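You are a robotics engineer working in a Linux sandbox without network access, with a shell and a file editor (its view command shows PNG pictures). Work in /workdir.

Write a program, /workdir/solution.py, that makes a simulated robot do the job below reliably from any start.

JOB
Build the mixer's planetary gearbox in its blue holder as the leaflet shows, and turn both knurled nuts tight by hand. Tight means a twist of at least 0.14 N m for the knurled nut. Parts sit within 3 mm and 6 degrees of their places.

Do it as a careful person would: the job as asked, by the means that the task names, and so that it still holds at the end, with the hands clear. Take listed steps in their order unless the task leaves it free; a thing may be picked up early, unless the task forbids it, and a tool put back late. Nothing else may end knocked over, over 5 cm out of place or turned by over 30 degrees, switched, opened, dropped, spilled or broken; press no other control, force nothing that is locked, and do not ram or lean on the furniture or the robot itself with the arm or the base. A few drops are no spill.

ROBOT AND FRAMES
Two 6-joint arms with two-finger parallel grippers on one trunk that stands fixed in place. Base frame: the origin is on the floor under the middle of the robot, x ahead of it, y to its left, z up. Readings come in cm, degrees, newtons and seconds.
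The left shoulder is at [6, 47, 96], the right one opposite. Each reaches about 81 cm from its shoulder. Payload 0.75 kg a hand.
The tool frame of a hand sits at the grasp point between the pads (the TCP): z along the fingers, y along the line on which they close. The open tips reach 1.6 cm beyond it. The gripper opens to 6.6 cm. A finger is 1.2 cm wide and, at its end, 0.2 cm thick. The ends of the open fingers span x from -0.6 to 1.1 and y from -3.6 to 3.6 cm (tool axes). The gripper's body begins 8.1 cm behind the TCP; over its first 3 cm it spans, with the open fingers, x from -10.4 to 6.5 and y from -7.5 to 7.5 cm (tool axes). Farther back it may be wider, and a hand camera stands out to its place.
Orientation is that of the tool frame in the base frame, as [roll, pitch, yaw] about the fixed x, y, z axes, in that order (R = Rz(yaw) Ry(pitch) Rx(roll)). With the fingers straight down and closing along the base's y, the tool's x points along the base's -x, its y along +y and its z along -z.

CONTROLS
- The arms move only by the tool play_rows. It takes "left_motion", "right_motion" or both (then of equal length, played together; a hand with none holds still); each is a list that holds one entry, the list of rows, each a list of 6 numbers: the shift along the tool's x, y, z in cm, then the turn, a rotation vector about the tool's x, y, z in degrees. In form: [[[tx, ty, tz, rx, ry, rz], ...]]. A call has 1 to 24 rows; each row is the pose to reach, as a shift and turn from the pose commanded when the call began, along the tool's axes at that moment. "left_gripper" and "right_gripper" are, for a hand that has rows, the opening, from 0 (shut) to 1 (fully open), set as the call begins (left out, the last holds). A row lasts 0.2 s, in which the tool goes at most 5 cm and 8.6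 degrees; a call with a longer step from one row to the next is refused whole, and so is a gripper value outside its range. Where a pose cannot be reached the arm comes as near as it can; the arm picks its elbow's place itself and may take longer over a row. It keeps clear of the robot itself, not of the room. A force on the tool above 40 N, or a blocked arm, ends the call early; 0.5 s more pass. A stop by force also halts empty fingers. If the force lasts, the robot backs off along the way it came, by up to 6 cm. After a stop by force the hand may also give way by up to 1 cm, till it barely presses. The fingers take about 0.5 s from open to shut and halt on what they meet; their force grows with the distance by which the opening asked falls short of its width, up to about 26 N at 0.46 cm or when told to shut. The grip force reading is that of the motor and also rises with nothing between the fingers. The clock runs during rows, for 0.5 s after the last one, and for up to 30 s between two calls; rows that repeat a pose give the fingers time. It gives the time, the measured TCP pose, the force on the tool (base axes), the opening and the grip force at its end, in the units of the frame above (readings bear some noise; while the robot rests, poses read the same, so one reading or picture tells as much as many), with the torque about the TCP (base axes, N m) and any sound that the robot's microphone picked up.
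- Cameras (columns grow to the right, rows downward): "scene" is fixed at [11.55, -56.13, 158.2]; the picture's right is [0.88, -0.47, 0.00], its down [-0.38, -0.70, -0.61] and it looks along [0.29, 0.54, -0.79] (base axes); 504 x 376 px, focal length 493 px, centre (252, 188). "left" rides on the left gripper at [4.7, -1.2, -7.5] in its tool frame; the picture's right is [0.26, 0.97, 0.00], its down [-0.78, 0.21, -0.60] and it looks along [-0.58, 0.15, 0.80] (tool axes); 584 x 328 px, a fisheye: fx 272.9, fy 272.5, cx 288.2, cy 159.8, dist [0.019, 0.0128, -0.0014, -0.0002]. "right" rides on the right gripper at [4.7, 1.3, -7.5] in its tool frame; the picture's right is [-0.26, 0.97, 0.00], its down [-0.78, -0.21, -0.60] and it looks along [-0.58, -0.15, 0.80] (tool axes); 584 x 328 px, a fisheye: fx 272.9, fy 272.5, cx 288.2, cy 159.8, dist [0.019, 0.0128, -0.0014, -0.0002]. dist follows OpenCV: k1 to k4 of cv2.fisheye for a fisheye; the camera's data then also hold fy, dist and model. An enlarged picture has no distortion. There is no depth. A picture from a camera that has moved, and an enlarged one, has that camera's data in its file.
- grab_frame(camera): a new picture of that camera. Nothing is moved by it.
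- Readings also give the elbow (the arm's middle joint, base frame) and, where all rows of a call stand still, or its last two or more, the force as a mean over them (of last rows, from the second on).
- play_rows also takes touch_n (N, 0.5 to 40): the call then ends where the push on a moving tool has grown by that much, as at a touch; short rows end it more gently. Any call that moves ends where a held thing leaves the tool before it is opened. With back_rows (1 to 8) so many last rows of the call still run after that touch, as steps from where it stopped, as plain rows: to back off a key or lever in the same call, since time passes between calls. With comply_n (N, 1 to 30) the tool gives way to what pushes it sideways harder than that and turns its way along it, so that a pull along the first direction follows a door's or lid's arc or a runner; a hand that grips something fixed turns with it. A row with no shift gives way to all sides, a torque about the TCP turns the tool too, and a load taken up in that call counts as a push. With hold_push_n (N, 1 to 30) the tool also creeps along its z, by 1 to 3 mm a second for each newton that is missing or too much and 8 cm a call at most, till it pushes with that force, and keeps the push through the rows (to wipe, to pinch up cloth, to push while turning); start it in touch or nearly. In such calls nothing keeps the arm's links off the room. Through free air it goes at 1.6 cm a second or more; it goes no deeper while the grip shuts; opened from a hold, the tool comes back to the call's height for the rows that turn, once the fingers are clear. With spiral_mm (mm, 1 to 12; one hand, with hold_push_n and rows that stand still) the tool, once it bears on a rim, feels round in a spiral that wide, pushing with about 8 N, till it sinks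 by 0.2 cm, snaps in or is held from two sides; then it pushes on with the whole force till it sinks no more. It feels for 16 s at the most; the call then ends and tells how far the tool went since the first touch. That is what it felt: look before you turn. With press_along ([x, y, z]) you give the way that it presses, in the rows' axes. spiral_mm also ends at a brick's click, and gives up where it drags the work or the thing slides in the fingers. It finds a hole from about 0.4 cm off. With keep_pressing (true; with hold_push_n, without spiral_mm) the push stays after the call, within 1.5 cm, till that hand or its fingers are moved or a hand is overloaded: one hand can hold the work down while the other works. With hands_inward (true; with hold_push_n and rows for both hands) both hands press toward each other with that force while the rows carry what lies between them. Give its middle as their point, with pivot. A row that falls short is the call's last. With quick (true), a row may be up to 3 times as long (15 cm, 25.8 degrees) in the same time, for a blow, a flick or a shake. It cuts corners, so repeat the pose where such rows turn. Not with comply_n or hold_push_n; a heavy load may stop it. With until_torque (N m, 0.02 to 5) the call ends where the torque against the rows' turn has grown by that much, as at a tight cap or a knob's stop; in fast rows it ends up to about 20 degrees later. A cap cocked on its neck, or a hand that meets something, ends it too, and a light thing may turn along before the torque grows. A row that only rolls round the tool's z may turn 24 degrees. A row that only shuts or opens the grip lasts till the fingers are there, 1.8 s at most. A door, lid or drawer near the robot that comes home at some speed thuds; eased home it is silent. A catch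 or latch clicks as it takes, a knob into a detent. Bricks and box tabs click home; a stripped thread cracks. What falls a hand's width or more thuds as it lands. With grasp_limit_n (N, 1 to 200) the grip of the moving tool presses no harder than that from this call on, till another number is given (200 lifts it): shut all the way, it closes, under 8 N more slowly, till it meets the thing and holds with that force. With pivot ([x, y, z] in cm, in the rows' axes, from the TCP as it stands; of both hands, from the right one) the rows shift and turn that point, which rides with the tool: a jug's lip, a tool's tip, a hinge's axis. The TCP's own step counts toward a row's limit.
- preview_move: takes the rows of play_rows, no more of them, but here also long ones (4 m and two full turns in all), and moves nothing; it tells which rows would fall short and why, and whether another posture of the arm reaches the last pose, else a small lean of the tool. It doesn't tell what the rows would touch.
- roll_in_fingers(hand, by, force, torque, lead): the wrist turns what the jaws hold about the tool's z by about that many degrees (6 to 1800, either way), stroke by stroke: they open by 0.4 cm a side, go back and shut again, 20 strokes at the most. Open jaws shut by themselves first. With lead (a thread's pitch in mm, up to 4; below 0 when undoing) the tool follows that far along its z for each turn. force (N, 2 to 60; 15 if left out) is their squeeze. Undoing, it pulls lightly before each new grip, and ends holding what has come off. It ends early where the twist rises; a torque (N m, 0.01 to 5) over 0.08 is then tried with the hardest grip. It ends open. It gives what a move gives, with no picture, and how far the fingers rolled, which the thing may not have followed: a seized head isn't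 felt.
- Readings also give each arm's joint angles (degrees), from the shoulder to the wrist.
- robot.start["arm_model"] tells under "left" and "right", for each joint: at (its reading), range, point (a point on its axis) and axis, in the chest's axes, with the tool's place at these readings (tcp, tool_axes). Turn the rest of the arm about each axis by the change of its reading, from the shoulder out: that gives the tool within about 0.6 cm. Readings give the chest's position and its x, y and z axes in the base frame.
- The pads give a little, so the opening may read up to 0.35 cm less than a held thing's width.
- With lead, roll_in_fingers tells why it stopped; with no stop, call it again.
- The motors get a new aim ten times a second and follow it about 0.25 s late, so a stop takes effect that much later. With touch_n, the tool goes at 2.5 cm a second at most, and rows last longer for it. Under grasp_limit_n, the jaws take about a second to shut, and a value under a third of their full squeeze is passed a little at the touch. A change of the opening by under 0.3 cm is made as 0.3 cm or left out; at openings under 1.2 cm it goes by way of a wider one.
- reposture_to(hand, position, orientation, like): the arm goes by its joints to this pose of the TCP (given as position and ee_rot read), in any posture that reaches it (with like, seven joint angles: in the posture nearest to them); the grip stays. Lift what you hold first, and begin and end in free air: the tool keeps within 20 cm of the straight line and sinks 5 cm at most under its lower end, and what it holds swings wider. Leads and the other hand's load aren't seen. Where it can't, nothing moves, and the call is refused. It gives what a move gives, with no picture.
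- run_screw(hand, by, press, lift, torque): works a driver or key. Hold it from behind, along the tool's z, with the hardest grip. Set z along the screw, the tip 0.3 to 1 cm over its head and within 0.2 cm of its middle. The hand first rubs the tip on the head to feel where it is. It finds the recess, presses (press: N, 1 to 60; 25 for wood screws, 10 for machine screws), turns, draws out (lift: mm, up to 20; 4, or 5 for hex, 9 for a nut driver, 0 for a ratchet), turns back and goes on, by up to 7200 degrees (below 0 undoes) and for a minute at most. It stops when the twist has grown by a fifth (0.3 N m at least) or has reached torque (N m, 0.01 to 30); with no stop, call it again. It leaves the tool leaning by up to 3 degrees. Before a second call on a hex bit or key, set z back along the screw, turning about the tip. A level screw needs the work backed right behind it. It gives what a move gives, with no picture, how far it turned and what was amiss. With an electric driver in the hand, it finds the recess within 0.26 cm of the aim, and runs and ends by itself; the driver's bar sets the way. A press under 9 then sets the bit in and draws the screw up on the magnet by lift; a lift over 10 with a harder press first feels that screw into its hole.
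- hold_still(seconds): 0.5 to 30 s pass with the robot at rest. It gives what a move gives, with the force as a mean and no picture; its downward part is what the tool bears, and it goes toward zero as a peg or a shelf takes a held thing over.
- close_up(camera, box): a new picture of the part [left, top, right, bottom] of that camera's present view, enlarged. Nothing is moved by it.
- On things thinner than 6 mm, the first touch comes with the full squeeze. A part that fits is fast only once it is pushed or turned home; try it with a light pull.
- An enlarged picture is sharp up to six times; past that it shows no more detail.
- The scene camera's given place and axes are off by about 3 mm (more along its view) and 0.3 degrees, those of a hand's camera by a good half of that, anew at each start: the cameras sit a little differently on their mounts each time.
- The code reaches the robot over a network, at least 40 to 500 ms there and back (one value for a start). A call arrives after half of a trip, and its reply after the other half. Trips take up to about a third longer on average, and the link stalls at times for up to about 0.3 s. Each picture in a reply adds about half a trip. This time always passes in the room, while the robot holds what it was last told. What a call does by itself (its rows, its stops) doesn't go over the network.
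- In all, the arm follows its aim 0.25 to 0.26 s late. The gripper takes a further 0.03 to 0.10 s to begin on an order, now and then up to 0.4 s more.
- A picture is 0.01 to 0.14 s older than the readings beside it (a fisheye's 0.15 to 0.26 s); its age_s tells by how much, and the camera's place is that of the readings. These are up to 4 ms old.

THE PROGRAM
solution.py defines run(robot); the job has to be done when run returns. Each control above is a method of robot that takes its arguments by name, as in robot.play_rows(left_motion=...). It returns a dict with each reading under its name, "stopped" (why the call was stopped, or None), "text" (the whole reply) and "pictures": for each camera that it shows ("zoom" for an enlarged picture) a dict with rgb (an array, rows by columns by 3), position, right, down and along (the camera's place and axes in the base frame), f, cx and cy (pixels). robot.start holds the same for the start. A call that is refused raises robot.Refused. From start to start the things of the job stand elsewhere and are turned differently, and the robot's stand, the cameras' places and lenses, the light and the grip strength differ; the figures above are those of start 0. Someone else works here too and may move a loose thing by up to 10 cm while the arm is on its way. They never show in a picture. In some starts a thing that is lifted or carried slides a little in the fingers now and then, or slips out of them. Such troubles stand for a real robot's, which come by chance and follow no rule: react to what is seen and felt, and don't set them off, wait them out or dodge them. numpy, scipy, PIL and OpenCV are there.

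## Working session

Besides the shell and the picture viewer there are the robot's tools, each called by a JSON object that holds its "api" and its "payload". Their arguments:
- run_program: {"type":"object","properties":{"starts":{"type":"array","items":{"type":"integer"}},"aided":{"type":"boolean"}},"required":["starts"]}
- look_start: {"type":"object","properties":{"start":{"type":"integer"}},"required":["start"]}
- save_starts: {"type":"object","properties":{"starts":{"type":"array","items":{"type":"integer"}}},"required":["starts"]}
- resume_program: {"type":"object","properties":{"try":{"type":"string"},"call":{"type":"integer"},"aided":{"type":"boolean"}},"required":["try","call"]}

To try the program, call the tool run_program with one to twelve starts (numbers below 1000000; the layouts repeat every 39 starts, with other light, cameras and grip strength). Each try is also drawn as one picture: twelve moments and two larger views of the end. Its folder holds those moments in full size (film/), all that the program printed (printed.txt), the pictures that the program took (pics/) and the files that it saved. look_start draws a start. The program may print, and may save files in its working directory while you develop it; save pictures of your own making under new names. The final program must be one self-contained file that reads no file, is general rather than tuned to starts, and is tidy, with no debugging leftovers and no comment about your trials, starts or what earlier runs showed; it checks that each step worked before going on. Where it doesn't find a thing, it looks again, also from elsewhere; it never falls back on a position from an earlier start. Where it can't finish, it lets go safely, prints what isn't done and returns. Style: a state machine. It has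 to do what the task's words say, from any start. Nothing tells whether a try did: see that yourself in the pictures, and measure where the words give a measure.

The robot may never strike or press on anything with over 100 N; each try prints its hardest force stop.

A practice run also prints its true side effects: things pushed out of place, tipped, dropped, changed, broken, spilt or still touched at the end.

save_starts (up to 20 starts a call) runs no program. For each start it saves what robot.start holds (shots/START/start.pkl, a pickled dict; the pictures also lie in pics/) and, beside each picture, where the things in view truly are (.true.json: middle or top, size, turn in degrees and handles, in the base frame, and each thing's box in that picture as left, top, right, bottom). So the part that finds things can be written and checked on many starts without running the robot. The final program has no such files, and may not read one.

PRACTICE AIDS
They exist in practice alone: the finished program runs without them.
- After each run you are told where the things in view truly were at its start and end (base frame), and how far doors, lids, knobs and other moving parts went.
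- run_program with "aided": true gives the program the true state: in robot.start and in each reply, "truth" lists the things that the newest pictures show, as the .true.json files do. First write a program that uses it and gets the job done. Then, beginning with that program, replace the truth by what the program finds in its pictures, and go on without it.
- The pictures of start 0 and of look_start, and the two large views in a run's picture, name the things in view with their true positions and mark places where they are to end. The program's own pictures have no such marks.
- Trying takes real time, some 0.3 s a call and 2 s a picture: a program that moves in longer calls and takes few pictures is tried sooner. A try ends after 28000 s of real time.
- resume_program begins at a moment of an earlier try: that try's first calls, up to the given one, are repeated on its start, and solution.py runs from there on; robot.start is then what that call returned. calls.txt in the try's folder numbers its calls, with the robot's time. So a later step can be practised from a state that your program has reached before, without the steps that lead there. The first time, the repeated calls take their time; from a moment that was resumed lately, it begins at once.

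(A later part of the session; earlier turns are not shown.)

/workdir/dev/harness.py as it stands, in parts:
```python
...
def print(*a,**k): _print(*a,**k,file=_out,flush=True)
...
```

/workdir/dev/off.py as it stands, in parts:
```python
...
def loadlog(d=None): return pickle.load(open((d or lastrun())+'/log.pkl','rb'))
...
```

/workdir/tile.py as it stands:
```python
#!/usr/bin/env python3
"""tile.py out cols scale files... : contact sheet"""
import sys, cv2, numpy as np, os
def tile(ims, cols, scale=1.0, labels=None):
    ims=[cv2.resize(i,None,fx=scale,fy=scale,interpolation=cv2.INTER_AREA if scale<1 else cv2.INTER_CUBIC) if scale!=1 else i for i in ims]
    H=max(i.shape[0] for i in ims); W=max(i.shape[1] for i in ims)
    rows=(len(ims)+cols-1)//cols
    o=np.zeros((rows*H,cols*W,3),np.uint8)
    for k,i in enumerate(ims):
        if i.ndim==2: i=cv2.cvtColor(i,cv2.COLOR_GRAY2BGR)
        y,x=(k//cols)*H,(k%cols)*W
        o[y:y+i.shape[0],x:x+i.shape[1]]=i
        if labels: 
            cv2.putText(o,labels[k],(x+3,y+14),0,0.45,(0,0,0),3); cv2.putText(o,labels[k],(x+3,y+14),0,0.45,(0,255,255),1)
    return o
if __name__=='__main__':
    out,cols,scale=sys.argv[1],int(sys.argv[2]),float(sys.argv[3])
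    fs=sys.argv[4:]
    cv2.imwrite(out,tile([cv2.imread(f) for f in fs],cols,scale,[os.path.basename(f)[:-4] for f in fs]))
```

```bash
cd /workdir; cd runs/040_start7; python3 ../../tile.py ../../v/a.png 3 0.55 dbg_0631.jpg dbg_0665.jpg dbg_0673.jpg dbg_0707.jpg dbg_0755.jpg dbg_0762.jpg; cd ../..; grep "^663: down\|^753: down" runs/040_start7/notes.txt; cat > /tmp/tr2.py <<'E'
exec(open('/workdir/dev/lib.py').read())
d,lo,hi=sys.argv[1],int(sys.argv[2]),int(sys.argv[3]); names=sys.argv[4:]
last=None
for l in loadlog(d):
    if 'name' not in l or not lo<=l['n']<=hi: continue
    r=l['r']; s=' | '.join('%s %s t%d y%d'%(x['name'][:9],x['centre'],x['tilt'],x['yaw']) for nm in names for x in r.get('truth') or [] if nm in x['name'] and x['centre'][2]>77.7)
    a='left' if 'left_motion' in l['args'] else 'right'
    if s!=last: print(l['n'],s,r.get(a+'_wrist_force'))
    last=s
E
python3 /tmp/tr2.py runs/040_start7 630 765 housing "short bronze" "black planet" | cut -c1-200
```

```text
663: down 0.54/0.06/0 0.46/0.12/0 0.07/0.17/-0 -0.05/0.04/-2 -0.07/0.02/0 -0.11/0.09/2 -0.12/0.04/2 -0.13/0.10/2 -0.54/0.03/-2 -1.19/0.13/-1 -1.16/0.04/1 -1.40/0.06/1 -1.65/0.08/1 -1.70/0.14/4 -1.77/0.23/5 -1.78/0.25/6 -1.78/0.16/3 -1.78/0.16/7 -1.80/0.20/7 -1.88/0.24/9 -1.89/0.18/6 -1.87/0.13/4 -1.89/0.17/7 -1.91/0.16/5 -1.91/0.18/6 -1.91/0.19/8 -1.92/0.20/7 -1.92/0.20/7 -1.92/0.20/6 -1.91/0.23/6 -1.91/0.23/7 -1.92/0.24/6 -1.91/0.22/5 left 0.99
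753: down 0.68/0.09/0 0.70/0.11/-1 0.72/0.21/0 0.50/0.14/0 0.27/0.06/-0 0.17/0.03/0 0.06/0.06/1 0.05/0.06/1 0.05/0.08/3 0.04/0.11/4 0.01/0.15/6 0.00/0.10/4 0.00/0.09/5 0.00/0.08/4 0.00/0.08/6 0.00/0.08/4 0.00/0.05/5 0.00/0.05/5 0.01/0.11/5 0.01/0.12/5 0.01/0.15/4 0.01/0.15/6 -0.02/0.10/5 -0.04/0.19/7 -0.04/0.19/7 -0.08/0.15/6 -0.09/0.16/8 -0.21/0.26/4 -0.30/0.24/4 -1.01/0.29/1 -1.12/0.31/1 -1.52/0.10/3 -1.55/0.17/4 -1.59/0.22/5 -1.62/0.23/5 -1.69/0.23/9 -1.77/0.14/6 -1.77/0.12/7 -1.76/0.06/6 -1.76/0.06/5 -1.76/0.06/6 -1.75/0.04/7 -1.75/0.03/6 left 1.15
630 gearbox h [50.1, 0.5, 80.2] t0 y90 | short bro [50.1, 0.5, 85.2] t1 y90 | black pla [50.3, 0.4, 80.9] t0 y13 [-2.9, 3.4, 1.0]
632 gearbox h [50.1, 0.5, 80.2] t0 y90 | short bro [50.1, 0.5, 85.1] t1 y90 | black pla [50.3, 0.4, 80.9] t0 y13 [-2.1, 3.0, 1.4]
633 gearbox h [50.1, 0.5, 80.2] t0 y90 | short bro [50.1, 0.5, 84.7] t1 y90 | black pla [50.3, 0.4, 80.9] t0 y13 [-5.0, 5.9, 0.6]
634 gearbox h [50.1, 0.5, 80.2] t0 y90 | short bro [50.2, 0.4, 84.6] t1 y90 | black pla [50.3, 0.4, 80.9] t0 y13 [-9.7, 10.1, -1.1]
636 gearbox h [50.1, 0.4, 80.2] t0 y90 | short bro [50.2, 0.3, 84.5] t1 y90 | black pla [50.3, 0.4, 80.9] t0 y13 [0.6, 0.1, 2.5]
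637 gearbox h [50.1, 0.4, 80.2] t0 y90 | short bro [50.2, 0.3, 84.5] t1 y91 | black pla [50.3, 0.4, 80.9] t0 y13 [-6.4, 6.3, 2.6]
638 gearbox h [50.1, 0.4, 80.2] t0 y90 | short bro [50.3, 0.3, 84.5] t1 y90 | black pla [50.3, 0.4, 80.9] t0 y13 [-2.0, 1.1, 2.7]
639 gearbox h [50.1, 0.5, 80.2] t0 y90 | short bro [50.2, 0.4, 84.1] t2 y90 | black pla [50.3, 0.4, 80.9] t0 y13 [-8.2, 7.4, -1.2]
640 gearbox h [50.1, 0.5, 80.2] t0 y90 | short bro [50.1, 0.5, 83.5] t2 y90 | black pla [50.3, 0.4, 80.9] t0 y13 [-7.5, 9.1, 0.2]
641 gearbox h [50.2, 0.4, 80.2] t0 y90 | short bro [50.2, 0.4, 83.5] t2 y90 | black pla [50.3, 0.4, 80.9] t0 y13 [0.3, 0.3, 1.6]
642 gearbox h [50.2, 0.4, 80.2] t1 y90 | short bro [50.2, 0.4, 83.3] t2 y90 | black pla [50.3, 0.4, 81.0] t1 y13 [-0.9, 0.8, 1.8]
643 gearbox h [50.2, 0.4, 80.2] t0 y90 | short bro [50.2, 0.4, 83.0] t2 y90 | black pla [50.4, 0.4, 81.0] t3 y13 [-7.8, 7.6, 2.3]
644 gearbox h [50.2, 0.4, 80.2] t1 y90 | short bro [50.3, 0.4, 83.0] t2 y90 | black pla [50.4, 0.4, 81.0] t5 y13 [-8.8, 9.5, 5.0]
645 gearbox h [50.2, 0.4, 80.2] t2 y90 | short bro [50.4, 0.4, 82.9] t2 y90 | black pla [50.5, 0.4, 81.0] t8 y13 [-10.0, 11.6, 6.3]
646 gearbox h [50.3, 0.4, 80.2] t2 y90 | short bro [50.4, 0.4, 82.9] t2 y90 | black pla [50.5, 0.4, 81.0] t8 y13 [-1.2, 2.7, 7.0]
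647 gearbox h [50.2, 0.5, 80.2] t2 y90 | short bro [50.3, 0.4, 82.9] t2 y90 | black pla [50.5, 0.4, 81.0] t7 y13 [-8.9, 8.9, 4.1]
648 gearbox h [50.2, 0.4, 80.2] t2 y90 | short bro [50.3, 0.4, 82.9] t2 y90 | black pla [50.5, 0.4, 81.0] t7 y13 [-3.4, 5.3, 8.0]
649 gearbox h [50.2, 0.4, 80.2] t2 y90 | short bro [50.4, 0.4, 82.9] t2 y90 | black pla [50.5, 0.4, 81.0] t8 y13 [-1.4, 3.3, 7.9]
650 gearbox h [50.3, 0.4, 80.2] t2 y90 | short bro [50.4, 0.4, 82.8] t1 y90 | black pla [50.5, 0.4, 81.1] t9 y13 [4.8, -1.9, 9.9]
651 gearbox h [50.2, 0.4, 80.2] t2 y90 | short bro [50.4, 0.4, 82.8] t1 y90 | black pla [50.4, 0.4, 81.1] t9 y13 [-7.2, 9.4, 6.6]
652 gearbox h [50.2, 0.4, 80.2] t1 y90 | short bro [50.3, 0.4, 82.8] t1 y90 | black pla [50.4, 0.4, 81.1] t9 y13 [-6.0, 7.5, 5.5]
653 gearbox h [50.2, 0.4, 80.2] t2 y90 | short bro [50.3, 0.4, 82.8] t1 y90 | black pla [50.4, 0.4, 81.1] t10 y13 [-8.1, 10.5, 8.2]
655 gearbox h [50.2, 0.4, 80.2] t2 y90 | short bro [50.4, 0.4, 82.8] t1 y90 | black pla [50.4, 0.4, 81.1] t10 y13 [-8.5, 10.9, 6.7]
657 gearbox h [50.3, 0.4, 80.2] t2 y90 | short bro [50.4, 0.4, 82.8] t1 y90 | black pla [50.4, 0.4, 81.1] t10 y12 [-1.6, 3.7, 8.1]
661 gearbox h [50.3, 0.4, 80.2] t2 y90 | short bro [50.4, 0.4, 82.8] t1 y90 | black pla [50.4, 0.4, 81.1] t10 y11 [-1.5, 2.2, 8.4]
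663 gearbox h [50.3, 0.4, 80.2] t2 y90 | short bro [50.4, 0.4, 82.8] t1 y90 | black pla [50.4, 0.5, 81.1] t10 y11 [-8.1, 9.7, 6.0]
664 gearbox h [50.2, 0.4, 80.2] t2 y90 | short bro [50.4, 0.4, 82.8] t1 y90 | black pla [50.3, 0.5, 81.1] t9 y11 [2.6, -1.4, 4.6]
666 gearbox h [50.1, 0.4, 80.2] t0 y90 | short bro [50.5, 0.8, 85.6] t2 y92 | black pla [50.1, 0.4, 80.9] t0 y12 [-2.7, 2.6, -4.1]
667 gearbox h [50.1, 0.4, 80.2] t0 y90 | short bro [50.5, 0.6, 85.3] t2 y92 | black pla [50.1, 0.4, 80.9] t0 y12 [5.9, -6.6, -1.0]
668 gearbox h [50.1, 0.4, 80.2] t0 y90 | short bro [50.3, 0.5, 85.5] t3 y91 | black pla [50.1, 0.4, 80.9] t0 y12 [-7.3, 6.5, -0.8]
670 gearbox h [50.1, 0.4, 80.2] t0 y90 | short bro [50.4, 0.4, 85.5] t3 y91 | black pla [50.1, 0.4, 80.9] t0 y12 [-11.6, 10.7, -1.8]
672 gearbox h [50.1, 0.4, 80.2] t0 y90 | short bro [50.4, 0.4, 85.2] t3 y91 | black pla [50.1, 0.4, 80.9] t0 y12 [2.2, -3.3, 1.4]
674 gearbox h [50.1, 0.4, 80.2] t0 y90 | short bro [50.3, 0.5, 85.1] t3 y92 | black pla [50.1, 0.4, 80.9] t0 y12 [4.6, -4.5, 0.7]
675 gearbox h [50.1, 0.4, 80.2] t0 y90 | short bro [50.3, 0.5, 85.0] t4 y93 | black pla [50.1, 0.4, 80.9] t0 y12 [3.2, -2.5, 1.1]
676 gearbox h [50.1, 0.4, 80.2] t0 y90 | short bro [50.0, 0.5, 84.7] t4 y93 | black pla [50.1, 0.4, 80.9] t0 y12 [-10.8, 10.9, -1.3]
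677 gearbox h [50.1, 0.4, 80.2] t0 y90 | short bro [50.0, 0.5, 84.6] t4 y93 | black pla [50.1, 0.4, 80.9] t0 y12 [-1.6, 2.0, 1.2]
678 gearbox h [50.1, 0.4, 80.2] t0 y90 | short bro [50.1, 0.5, 84.6] t3 y94 | black pla [50.1, 0.4, 80.9] t0 y12 [-1.3, 1.6, 1.7]
679 gearbox h [50.1, 0.4, 80.2] t0 y90 | short bro [50.2, 0.4, 84.6] t3 y94 | black pla [50.1, 0.4, 80.9] t0 y12 [-11.2, 12.0, 1.9]
680 gearbox h [50.1, 0.4, 80.2] t0 y90 | short bro [50.2, 0.4, 84.6] t3 y94 | black pla [50.2, 0.4, 80.9] t0 y12 [-4.9, 4.7, 4.1]
683 gearbox h [50.1, 0.4, 80.2] t0 y91 | short bro [50.1, 0.4, 84.6] t4 y95 | black pla [50.1, 0.4, 80.9] t0 y12 [-10.3, 10.5, 2.3]
687 gearbox h [50.1, 0.4, 80.2] t0 y91 | short bro [50.1, 0.3, 84.6] t3 y95 | black pla [50.1, 0.4, 80.9] t0 y12 [-11.2, 10.6, 3.8]
689 gearbox h [50.1, 0.4, 80.2] t0 y91 | short bro [50.0, 0.3, 84.6] t3 y95 | black pla [50.1, 0.4, 80.9] t0 y13 [-7.5, 7.5, 3.5]
690 gearbox h [50.1, 0.4, 80.2] t0 y91 | short bro [50.0, 0.4, 84.6] t3 y95 | black pla [50.1, 0.4, 80.9] t0 y13 [-10.6, 9.5, 3.9]
691 gearbox h [50.1, 0.5, 80.2] t0 y91 | short bro [50.0, 0.4, 84.6] t3 y95 | black pla [50.1, 0.4, 80.9] t0 y13 [-6.0, 5.9, 3.5]
692 gearbox h [50.2, 0.4, 80.2] t1 y91 | short bro [50.0, 0.4, 84.6] t4 y96 | black pla [50.2, 0.4, 81.0] t1 y13 [4.0, -5.5, 12.5]
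693 gearbox h [50.1, 0.5, 80.2] t1 y92 | short bro [49.9, 0.5, 84.2] t9 y96 | black pla [50.1, 0.5, 81.0] t1 y13 [-9.7, 8.5, 1.4]
694 gearbox h [50.1, 0.4, 80.2] t0 y92 | short bro [50.0, 0.4, 84.2] t11 y95 | black pla [50.1, 0.4, 80.9] t0 y13 [6.1, -5.8, 11.9]
695 gearbox h [50.1, 0.4, 80.2] t0 y92 | short bro [50.0, 0.4, 84.2] t12 y95 | black pla [50.1, 0.4, 80.9] t0 y13 [-7.2, 7.0, 5.0]
696 gearbox h [50.1, 0.4, 80.2] t0 y92 | short bro [50.0, 0.3, 84.2] t12 y95 | black pla [50.1, 0.4, 80.9] t0 y13 [-12.5, 11.6, 6.4]
697 gearbox h [50.2, 0.4, 80.2] t1 y92 | short bro [50.1, 0.3, 84.2] t12 y95 | black pla [50.2, 0.4, 81.0] t1 y14 [3.3, -3.4, 8.8]
698 gearbox h [50.1, 0.4, 80.2] t1 y92 | short bro [50.1, 0.3, 84.2] t12 y95 | black pla [50.2, 0.4, 81.0] t1 y14 [-8.1, 6.4, 7.3]
699 gearbox h [50.1, 0.4, 80.2] t1 y92 | short bro [50.0, 0.3, 84.2] t12 y95 | black pla [50.2, 0.4, 81.0] t1 y14 [-10.4, 9.0, 5.4]
700 gearbox h [50.1, 0.4, 80.2] t1 y92 | short bro [50.1, 0.3, 84.2] t12 y95 | black pla [50.2, 0.4, 81.0] t1 y14 [-11.4, 10.5, 8.8]
701 gearbox h [50.2, 0.4, 80.2] t1 y92 | short bro [50.1, 0.3, 84.2] t12 y95 | black pla [50.2, 0.4, 81.0] t1 y14 [-10.9, 9.2, 8.0]
703 gearbox h [50.2, 0.4, 80.2] t1 y92 | short bro [50.1, 0.4, 84.1] t12 y95 | black pla [50.2, 0.4, 81.0] t1 y14 [5.3, -6.2, 12.0]
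704 gearbox h [50.1, 0.4, 80.2] t0 y92 | short bro [50.0, 0.4, 84.1] t12 y94 | black pla [50.1, 0.4, 80.9] t0 y14 [4.1, -5.0, 11.0]
706 gearbox h [50.1, 0.5, 80.2] t0 y92 | short bro [50.0, 0.4, 84.1] t12 y95 | black pla [50.1, 0.5, 80.9] t0 y14 [-7.6, 6.2, -1.0]
708 gearbox h [50.1, 0.5, 80.2] t0 y92 | short bro [49.9, 0.4, 85.3] t3 y99 | black pla [50.1, 0.5, 80.9] t0 y14 [10.6, -10.2, -3.1]
709 gearbox h [50.1, 0.5, 80.2] t0 y92 | short bro [49.9, 0.5, 85.3] t2 y99 | black pla [50.1, 0.5, 80.9] t0 y14 [-2.6, 2.5, -0.6]
710 gearbox h [50.1, 0.5, 80.2] t0 y92 | short bro [49.9, 0.4, 85.3] t2 y99 | black pla [50.1, 0.5, 80.9] t0 y14 [-2.6, 2.2, 1.1]
712 gearbox h [50.1, 0.5, 80.2] t0 y92 | short bro [50.0, 0.4, 85.3] t2 y99 | black pla [50.1, 0.5, 80.9] t0 y14 [-2.0, 2.5, 0.4]
713 gearbox h [50.1, 0.5, 80.2] t0 y92 | short bro [50.1, 0.3, 85.3] t2 y99 | black pla [50.1, 0.5, 80.9] t0 y14 [1.4, -0.2, 1.2]
714 gearbox h [50.1, 0.5, 80.2] t0 y92 | short bro [50.1, 0.4, 85.1] t2 y99 | black pla [50.1, 0.5, 80.9] t0 y14 [-1.1, -0.8, 1.5]
715 gearbox h [50.1, 0.5, 80.2] t0 y92 | short bro [50.0, 0.5, 84.9] t2 y99 | black pla [50.1, 0.5, 80.9] t0 y14 [2.0, -2.4, 0.8]
716 gearbox h [50.1, 0.5, 80.2] t0 y92 | short bro [50.0, 0.5, 84.8] t2 y99 | black pla [50.1, 0.5, 80.9] t0 y14 [0.9, -0.6, 1.6]
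717 gearbox h [50.1, 0.5, 80.2] t0 y92 | short bro [50.0, 0.5, 84.7] t2 y99 | black pla [50.1, 0.5, 80.9] t0 y14 [0.8, -1.3, 2.2]
718 gearbox h [50.1, 0.5, 80.2] t0 y92 | short bro [50.0, 0.4, 84.7] t2 y99 | black pla [50.1, 0.4, 80.9] t0 y14 [-5.6, 6.4, 2.5]
719 gearbox h [50.1, 0.5, 80.2] t0 y92 | short bro [50.1, 0.4, 84.7] t2 y99 | black pla [50.1, 0.4, 80.9] t0 y14 [-0.4, 0.8, 4.3]
720 gearbox h [50.1, 0.4, 80.2] t0 y92 | short bro [50.1, 0.4, 84.7] t2 y99 | black pla [50.1, 0.4, 80.9] t0 y14 [-2.2, 3.5, 4.7]
721 gearbox h [50.1, 0.4, 80.2] t0 y92 | short bro [50.1, 0.4, 84.6] t1 y99 | black pla [50.1, 0.4, 80.9] t0 y14 [2.8, -1.6, 6.9]
722 gearbox h [50.1, 0.5, 80.2] t0 y92 | short bro [50.1, 0.4, 84.6] t1 y99 | black pla [50.1, 0.4, 80.9] t0 y14 [-0.2, 0.8, 4.7]
726 gearbox h [50.1, 0.5, 80.2] t0 y92 | short bro [50.0, 0.4, 84.6] t1 y99 | black pla [50.1, 0.5, 80.9] t0 y14 [5.5, -4.7, 5.6]
729 gearbox h [50.1, 0.5, 80.2] t0 y92 | short bro [50.0, 0.5, 84.6] t1 y99 | black pla [50.1, 0.5, 80.9] t0 y14 [4.9, -3.6, 6.3]
730 gearbox h [50.1, 0.5, 80.2] t0 y92 | short bro [49.9, 0.5, 84.6] t1 y99 | black pla [50.1, 0.5, 80.9] t0 y14 [4.3, -2.9, 6.0]
731 gearbox h [50.1, 0.5, 80.2] t0 y92 | short bro [49.9, 0.6, 84.6] t1 y99 | black pla [50.1, 0.5, 80.9] t0 y14 [0.1, 0.3, 5.2]
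732 gearbox h [50.1, 0.5, 80.2] t0 y92 | short bro [49.9, 0.6, 84.6] t1 y99 | black pla [50.1, 0.4, 80.9] t0 y14 [2.9, -0.5, 6.8]
733 gearbox h [50.1, 0.5, 80.2] t0 y92 | short bro [49.9, 0.5, 84.6] t1 y99 | black pla [50.1, 0.5, 80.9] t0 y14 [-4.3, 4.7, 5.9]
734 gearbox h [50.1, 0.4, 80.2] t0 y92 | short bro [49.9, 0.3, 84.6] t1 y99 | black pla [50.1, 0.4, 80.9] t0 y14 [0.1, 0.7, 8.0]
736 gearbox h [50.1, 0.5, 80.2] t0 y92 | short bro [49.9, 0.3, 84.6] t1 y99 | black pla [50.1, 0.4, 80.9] t0 y14 [-2.6, 3.6, 6.7]
738 gearbox h [50.1, 0.5, 80.2] t1 y92 | short bro [49.7, 0.6, 84.4] t4 y99 | black pla [50.1, 0.5, 81.0] t1 y14 [-4.0, 2.9, 5.2]
739 gearbox h [50.1, 0.5, 80.2] t0 y92 | short bro [49.8, 0.5, 84.4] t6 y99 | black pla [50.1, 0.5, 81.0] t0 y14 [-5.1, 5.1, 5.3]
740 gearbox h [50.1, 0.5, 80.2] t0 y92 | short bro [49.7, 0.4, 83.6] t6 y99 | black pla [50.1, 0.5, 80.9] t0 y13 [1.3, -1.7, 1.9]
741 gearbox h [50.1, 0.5, 80.2] t0 y92 | short bro [49.7, 0.4, 83.5] t6 y99 | black pla [50.1, 0.5, 80.9] t0 y13 [-5.7, 3.6, 2.2]
742 gearbox h [50.3, 0.4, 80.2] t3 y92 | short bro [50.0, 0.4, 83.1] t5 y99 | black pla [50.4, 0.4, 81.0] t6 y13 [-0.4, -0.6, 4.5]
743 gearbox h [50.3, 0.4, 80.3] t4 y91 | short bro [50.1, 0.3, 83.1] t5 y99 | black pla [50.5, 0.4, 81.1] t7 y13 [-0.5, -0.6, 5.0]
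745 gearbox h [50.3, 0.4, 80.3] t4 y91 | short bro [50.1, 0.3, 83.0] t5 y99 | black pla [50.5, 0.4, 81.1] t8 y13 [-3.5, 3.5, 6.5]
746 gearbox h [50.3, 0.4, 80.3] t4 y91 | short bro [50.1, 0.3, 83.0] t3 y99 | black pla [50.5, 0.4, 81.1] t9 y13 [2.5, -3.2, 9.9]
747 gearbox h [50.3, 0.5, 80.3] t4 y91 | short bro [50.1, 0.4, 82.9] t2 y99 | black pla [50.5, 0.5, 81.1] t9 y13 [-1.8, 1.8, 7.1]
748 gearbox h [50.3, 0.5, 80.2] t4 y91 | short bro [50.1, 0.4, 82.9] t2 y99 | black pla [50.5, 0.5, 81.1] t9 y12 [3.2, -3.6, 7.7]
749 gearbox h [50.3, 0.5, 80.2] t3 y91 | short bro [50.0, 0.5, 82.9] t1 y99 | black pla [50.4, 0.5, 81.1] t8 y12 [-3.0, 2.2, 6.6]
750 gearbox h [50.2, 0.5, 80.2] t3 y92 | short bro [49.9, 0.5, 82.9] t1 y99 | black pla [50.4, 0.5, 81.0] t8 y12 [-1.5, 1.9, 6.5]
754 gearbox h [50.3, 0.5, 80.2] t3 y92 | short bro [50.0, 0.4, 82.9] t1 y100 | black pla [50.4, 0.5, 81.1] t9 y12 [6.3, -6.3, 5.6]
755 gearbox h [50.3, 0.5, 80.2] t3 y92 | short bro [50.0, 0.4, 82.9] t1 y100 | black pla [50.4, 0.5, 81.1] t8 y12 None
756 gearbox h [50.1, 0.5, 80.2] t0 y91 | short bro [49.4, 0.4, 82.7] t6 y102 | black pla [50.1, 0.5, 81.0] t2 y15 [0.6, -1.6, 0.5]
```

View /workdir/v/a.png

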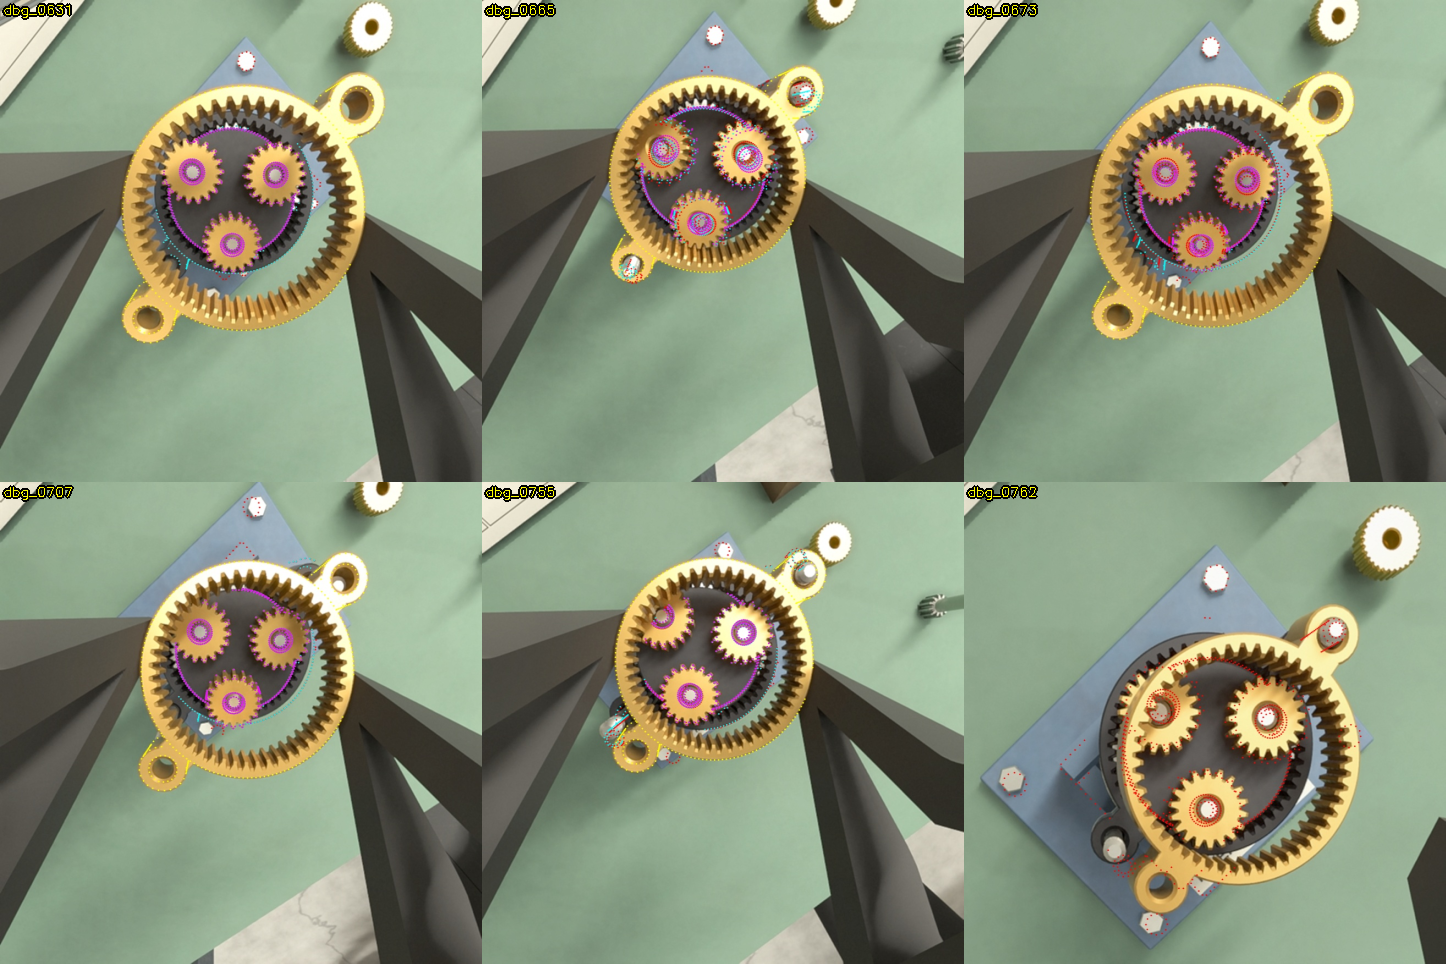

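```bash
cd /workdir; cat > /tmp/x.py <<'E'
exec(open('/workdir/dev/lib.py').read())
import re
for d in sorted(glob.glob('runs/02[3-6]_*')+glob.glob('runs/040_*')):
    if not os.path.exists(d+'/notes.txt'): continue
    N=open(d+'/notes.txt').read().split('\n')
    try: L=loadlog(d)
    except Exception: continue
    marks=[(int(l.split(':')[0]),l.split('==')[1][:14]) for l in N if re.match(r'\d+: == (bronze planet|short bronze|motor pin)',l) and 'ASIDE' not in l]
    if len(marks)<4: continue
    out=[]
    for n,name in marks:
        t=[l['r']['truth'] for l in L if 'name' in l and l['n']<=n and l['r'].get('truth')]
        if not t: continue
        g=lambda nm:[np.array(x['centre'][:2]) for tt in t for x in tt if x['name']==nm][-1]
        out.append(str((g('black planet carrier')-g('gearbox housing')).round(1)))
    i=[k for k,l in enumerate(N) if '== short bronze' in l][0]
    dn=[l for l in N[i:] if ': down' in l][:1]
    print(d,*out); print('      ',dn[0][-150:] if dn else '')
E
python3 /tmp/x.py; sed -n '/^441: ==/,/^602: ==/p' runs/040_start7/notes.txt | grep "turned black\|==\|seen\|down" | cut -c1-220
```

```text
runs/026_start1 [ 13.1 -31.4] [ 13.1 -31.4] [0.2 0. ] [0.2 0. ] [ 0.1 -0.1] [ 0.1 -0.1] [ 0.1 -0.1]
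       65/0.14/0 -0.94/0.14/-0 -1.36/0.10/1 -1.71/0.11/2 -2.06/0.05/1 -2.47/0.02/2 -2.66/0.07/2 -2.73/0.06/3 -2.74/0.09/4 -2.76/0.10/4 -2.77/0.06/2 left 0.13
runs/026_start2 [ 0.  -0.1] [ 0.  -0.1] [ 0.  -0.1] [ 0.  -0.1] [ 0.  -0.1] [ 0.  -0.2]
       .04/-1 -0.30/0.09/-2 -0.55/0.04/0 -1.00/0.07/-2 -1.19/0.03/1 -1.81/0.10/-0 -2.10/0.11/-0 -2.36/0.04/1 -2.52/0.09/2 -2.83/0.11/2 -2.84/0.12/2 left 0.06
runs/026_start5 [-0.1  0. ] [-0.1  0. ] [-0.2  0. ] [-0.2  0. ] [-0.2  0. ] [-0.2  0. ]
       .17/0.07/3 -0.24/0.06/2 -0.83/0.06/0 -1.00/0.05/2 -1.64/0.02/2 -2.12/0.08/1 -2.19/0.04/2 -2.24/0.04/3 -2.39/0.03/1 -2.81/0.01/2 -2.88/0.01/2 left 0.02
runs/040_start14 [0. 0.] [0. 0.] [0.  0.1] [0.  0.1] [0.  0.1]
       05/0.06/1 -0.16/0.07/0 -0.61/0.03/0 -0.75/0.04/1 -1.16/0.06/1 -1.57/0.03/-0 -1.78/0.05/1 -2.17/0.04/2 -2.55/0.01/1 -2.81/0.05/0 -2.85/0.03/2 left 0.05
runs/040_start3 [0.  0.1] [0.  0.1] [0.  0.2] [0.  0.2] [0.1 0. ]
       6/0.09/1 -1.01/0.07/-1 -1.19/0.05/2 -1.69/0.07/1 -1.71/0.06/3 -2.18/0.03/-0 -2.29/0.11/3 -2.78/0.11/5 -2.80/0.14/5 -2.81/0.14/5 -2.84/0.18/4 left 0.06
runs/040_start5 [0. 0.] [0.1 0. ] [ 0.1 -0.1] [ 0.  -0.1] [0. 0.]
       /0.08/6 -0.51/0.08/6 -0.52/0.08/6 -0.57/0.08/9 -0.58/0.08/8 -0.58/0.07/8 -0.57/0.08/4 -0.57/0.08/6 -0.58/0.08/10 -0.58/0.08/10 -0.58/0.09/12 left 2.32
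runs/040_start7 [ 0.1 -0.1] [ 0.1 -0.2] [ 0.2 -0.1] [ 0.2 -0.1]
       .89/0.17/7 -1.91/0.16/5 -1.91/0.18/6 -1.91/0.19/8 -1.92/0.20/7 -1.92/0.20/7 -1.92/0.20/6 -1.91/0.23/6 -1.91/0.23/7 -1.92/0.24/6 -1.91/0.22/5 left 0.99
runs/040_start8 [-0.1  0.1] [-0.1  0.1] [0.  0.1] [0.  0.1] [-0.1  0.1] [0.  0.1]
       0.02/1 -1.12/0.06/0 -1.59/0.06/-1 -1.90/0.06/-0 -2.22/0.07/-0 -2.40/0.07/1 -2.71/0.04/-0 -2.72/0.06/2 -2.76/0.08/2 -2.80/0.18/3 -2.86/0.24/5 left 0.04
441: == black planet carrier right -20 140 240 0.60  [ 56.14 -18.01  77.3 ] 0.00
466: seen [ 0.08  0.24 -3.49  0.81 -0.23  0.13] over entry 2.34
473: seen [-0.08 -0.01 -1.75 -0.06 -0.37 -0.34] over entry 0.60
480: down 0.60/0.08/0 0.24/0.06/-1 0.07/0.09/2 -0.06/0.03/-1 -0.08/0.03/2 -0.54/0.09/-1 -0.85/0.03/0 -1.07/0.07/0 left -0.12
481: seen [-0.06  0.08 -0.13  0.69 -1.28 -0.46] over entry -1.02
486: == bronze planet left -20 90 120 0.53  [39.71 -1.32 74.45] 0.00
505: turned black planet carrier 58.04 [0.02 0.   0.   0.   0.   0.25]
505: seen [ 0.12 -0.41 -2.49  0.15  0.6  -0.35] over entry 1.66
511: turned black planet carrier 84.10 [ 0.   -0.01  0.    0.    0.   -0.53]
511: seen [ 0.02  0.04 -1.2   0.4  -0.24 -0.35] over entry 0.37
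518: down 0.37/0.05/0 0.07/0.12/-2 0.11/0.06/-1 0.06/0.08/-2 -0.07/0.13/-1 -0.33/0.07/-1 -0.37/0.07/-1 -0.51/0.05/-1 left 0.02
519: turned black planet carrier 83.97 [-0.   -0.02  0.    0.    0.   -0.04]
519: seen [ 0.    0.04 -0.35  0.47 -0.88  0.05] over entry -0.48
524: turned black planet carrier 160.14 [ 0.    0.01  0.    0.   -0.   -0.21]
524: == bronze planet right -25 140 240 0.68  [44.86 -8.87 74.45] 0.00
549: turned black planet carrier 105.26 [ 0.02 -0.    0.   -0.    0.   -0.26]
549: seen [ 0.05  0.06 -2.59  0.16 -0.17 -0.02] over entry 1.76
554: turned black planet carrier 97.79 [ 0.01  0.    0.   -0.   -0.    0.16]
554: seen [-0.15  0.03 -1.26  0.07  0.23  0.04] over entry 0.43
561: down 0.43/0.15/0 0.35/0.14/0 0.06/0.18/0 -0.05/0.15/-1 -0.10/0.07/-0 -0.29/0.08/-1 -0.44/0.23/0 -0.65/0.23/3 left -0.12
563: turned black planet carrier 3.66 [ 0.04  0.03 -0.   -0.    0.    8.33]
563: seen [-0.21  0.07 -0.18  0.02  0.53  0.15] over entry -0.65
568: turned black planet carrier 194.75 [ 0.06  0.06  0.   -0.    0.   -3.92]
568: == bronze planet left -20 110 90 1.55  [41.02 -5.52 74.45] 0.00
588: turned black planet carrier 208.54 [-0.  0. -0.  0. -0. -0.]
588: seen [ 0.03 -0.32 -3.06  0.5   0.11  0.05] over entry 2.23
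591: turned black planet carrier 202.77 [-0.    0.   -0.   -0.   -0.    0.05]
591: seen [ 0.05  0.06 -1.47  0.07 -0.26  0.09] over entry 0.64
596: down 0.64/0.08/0 0.41/0.08/-2 0.27/0.02/-1 -0.11/0.08/-1 -0.21/0.07/-1 -0.54/0.06/-0 left -0.01
597: turned black planet carrier 191.33 [-0.    0.   -0.    0.   -0.   -0.05]
597: seen [-0.03 -0.   -0.29 -0.2  -0.51 -0.03] over entry -0.54
602: turned black planet carrier 255.54 [ 0.    0.   -0.   -0.    0.   -0.11]
602: == short bronze ring gear left -20 300 120 1.18  [46.4  28.08 74.7 ] 0.00
```

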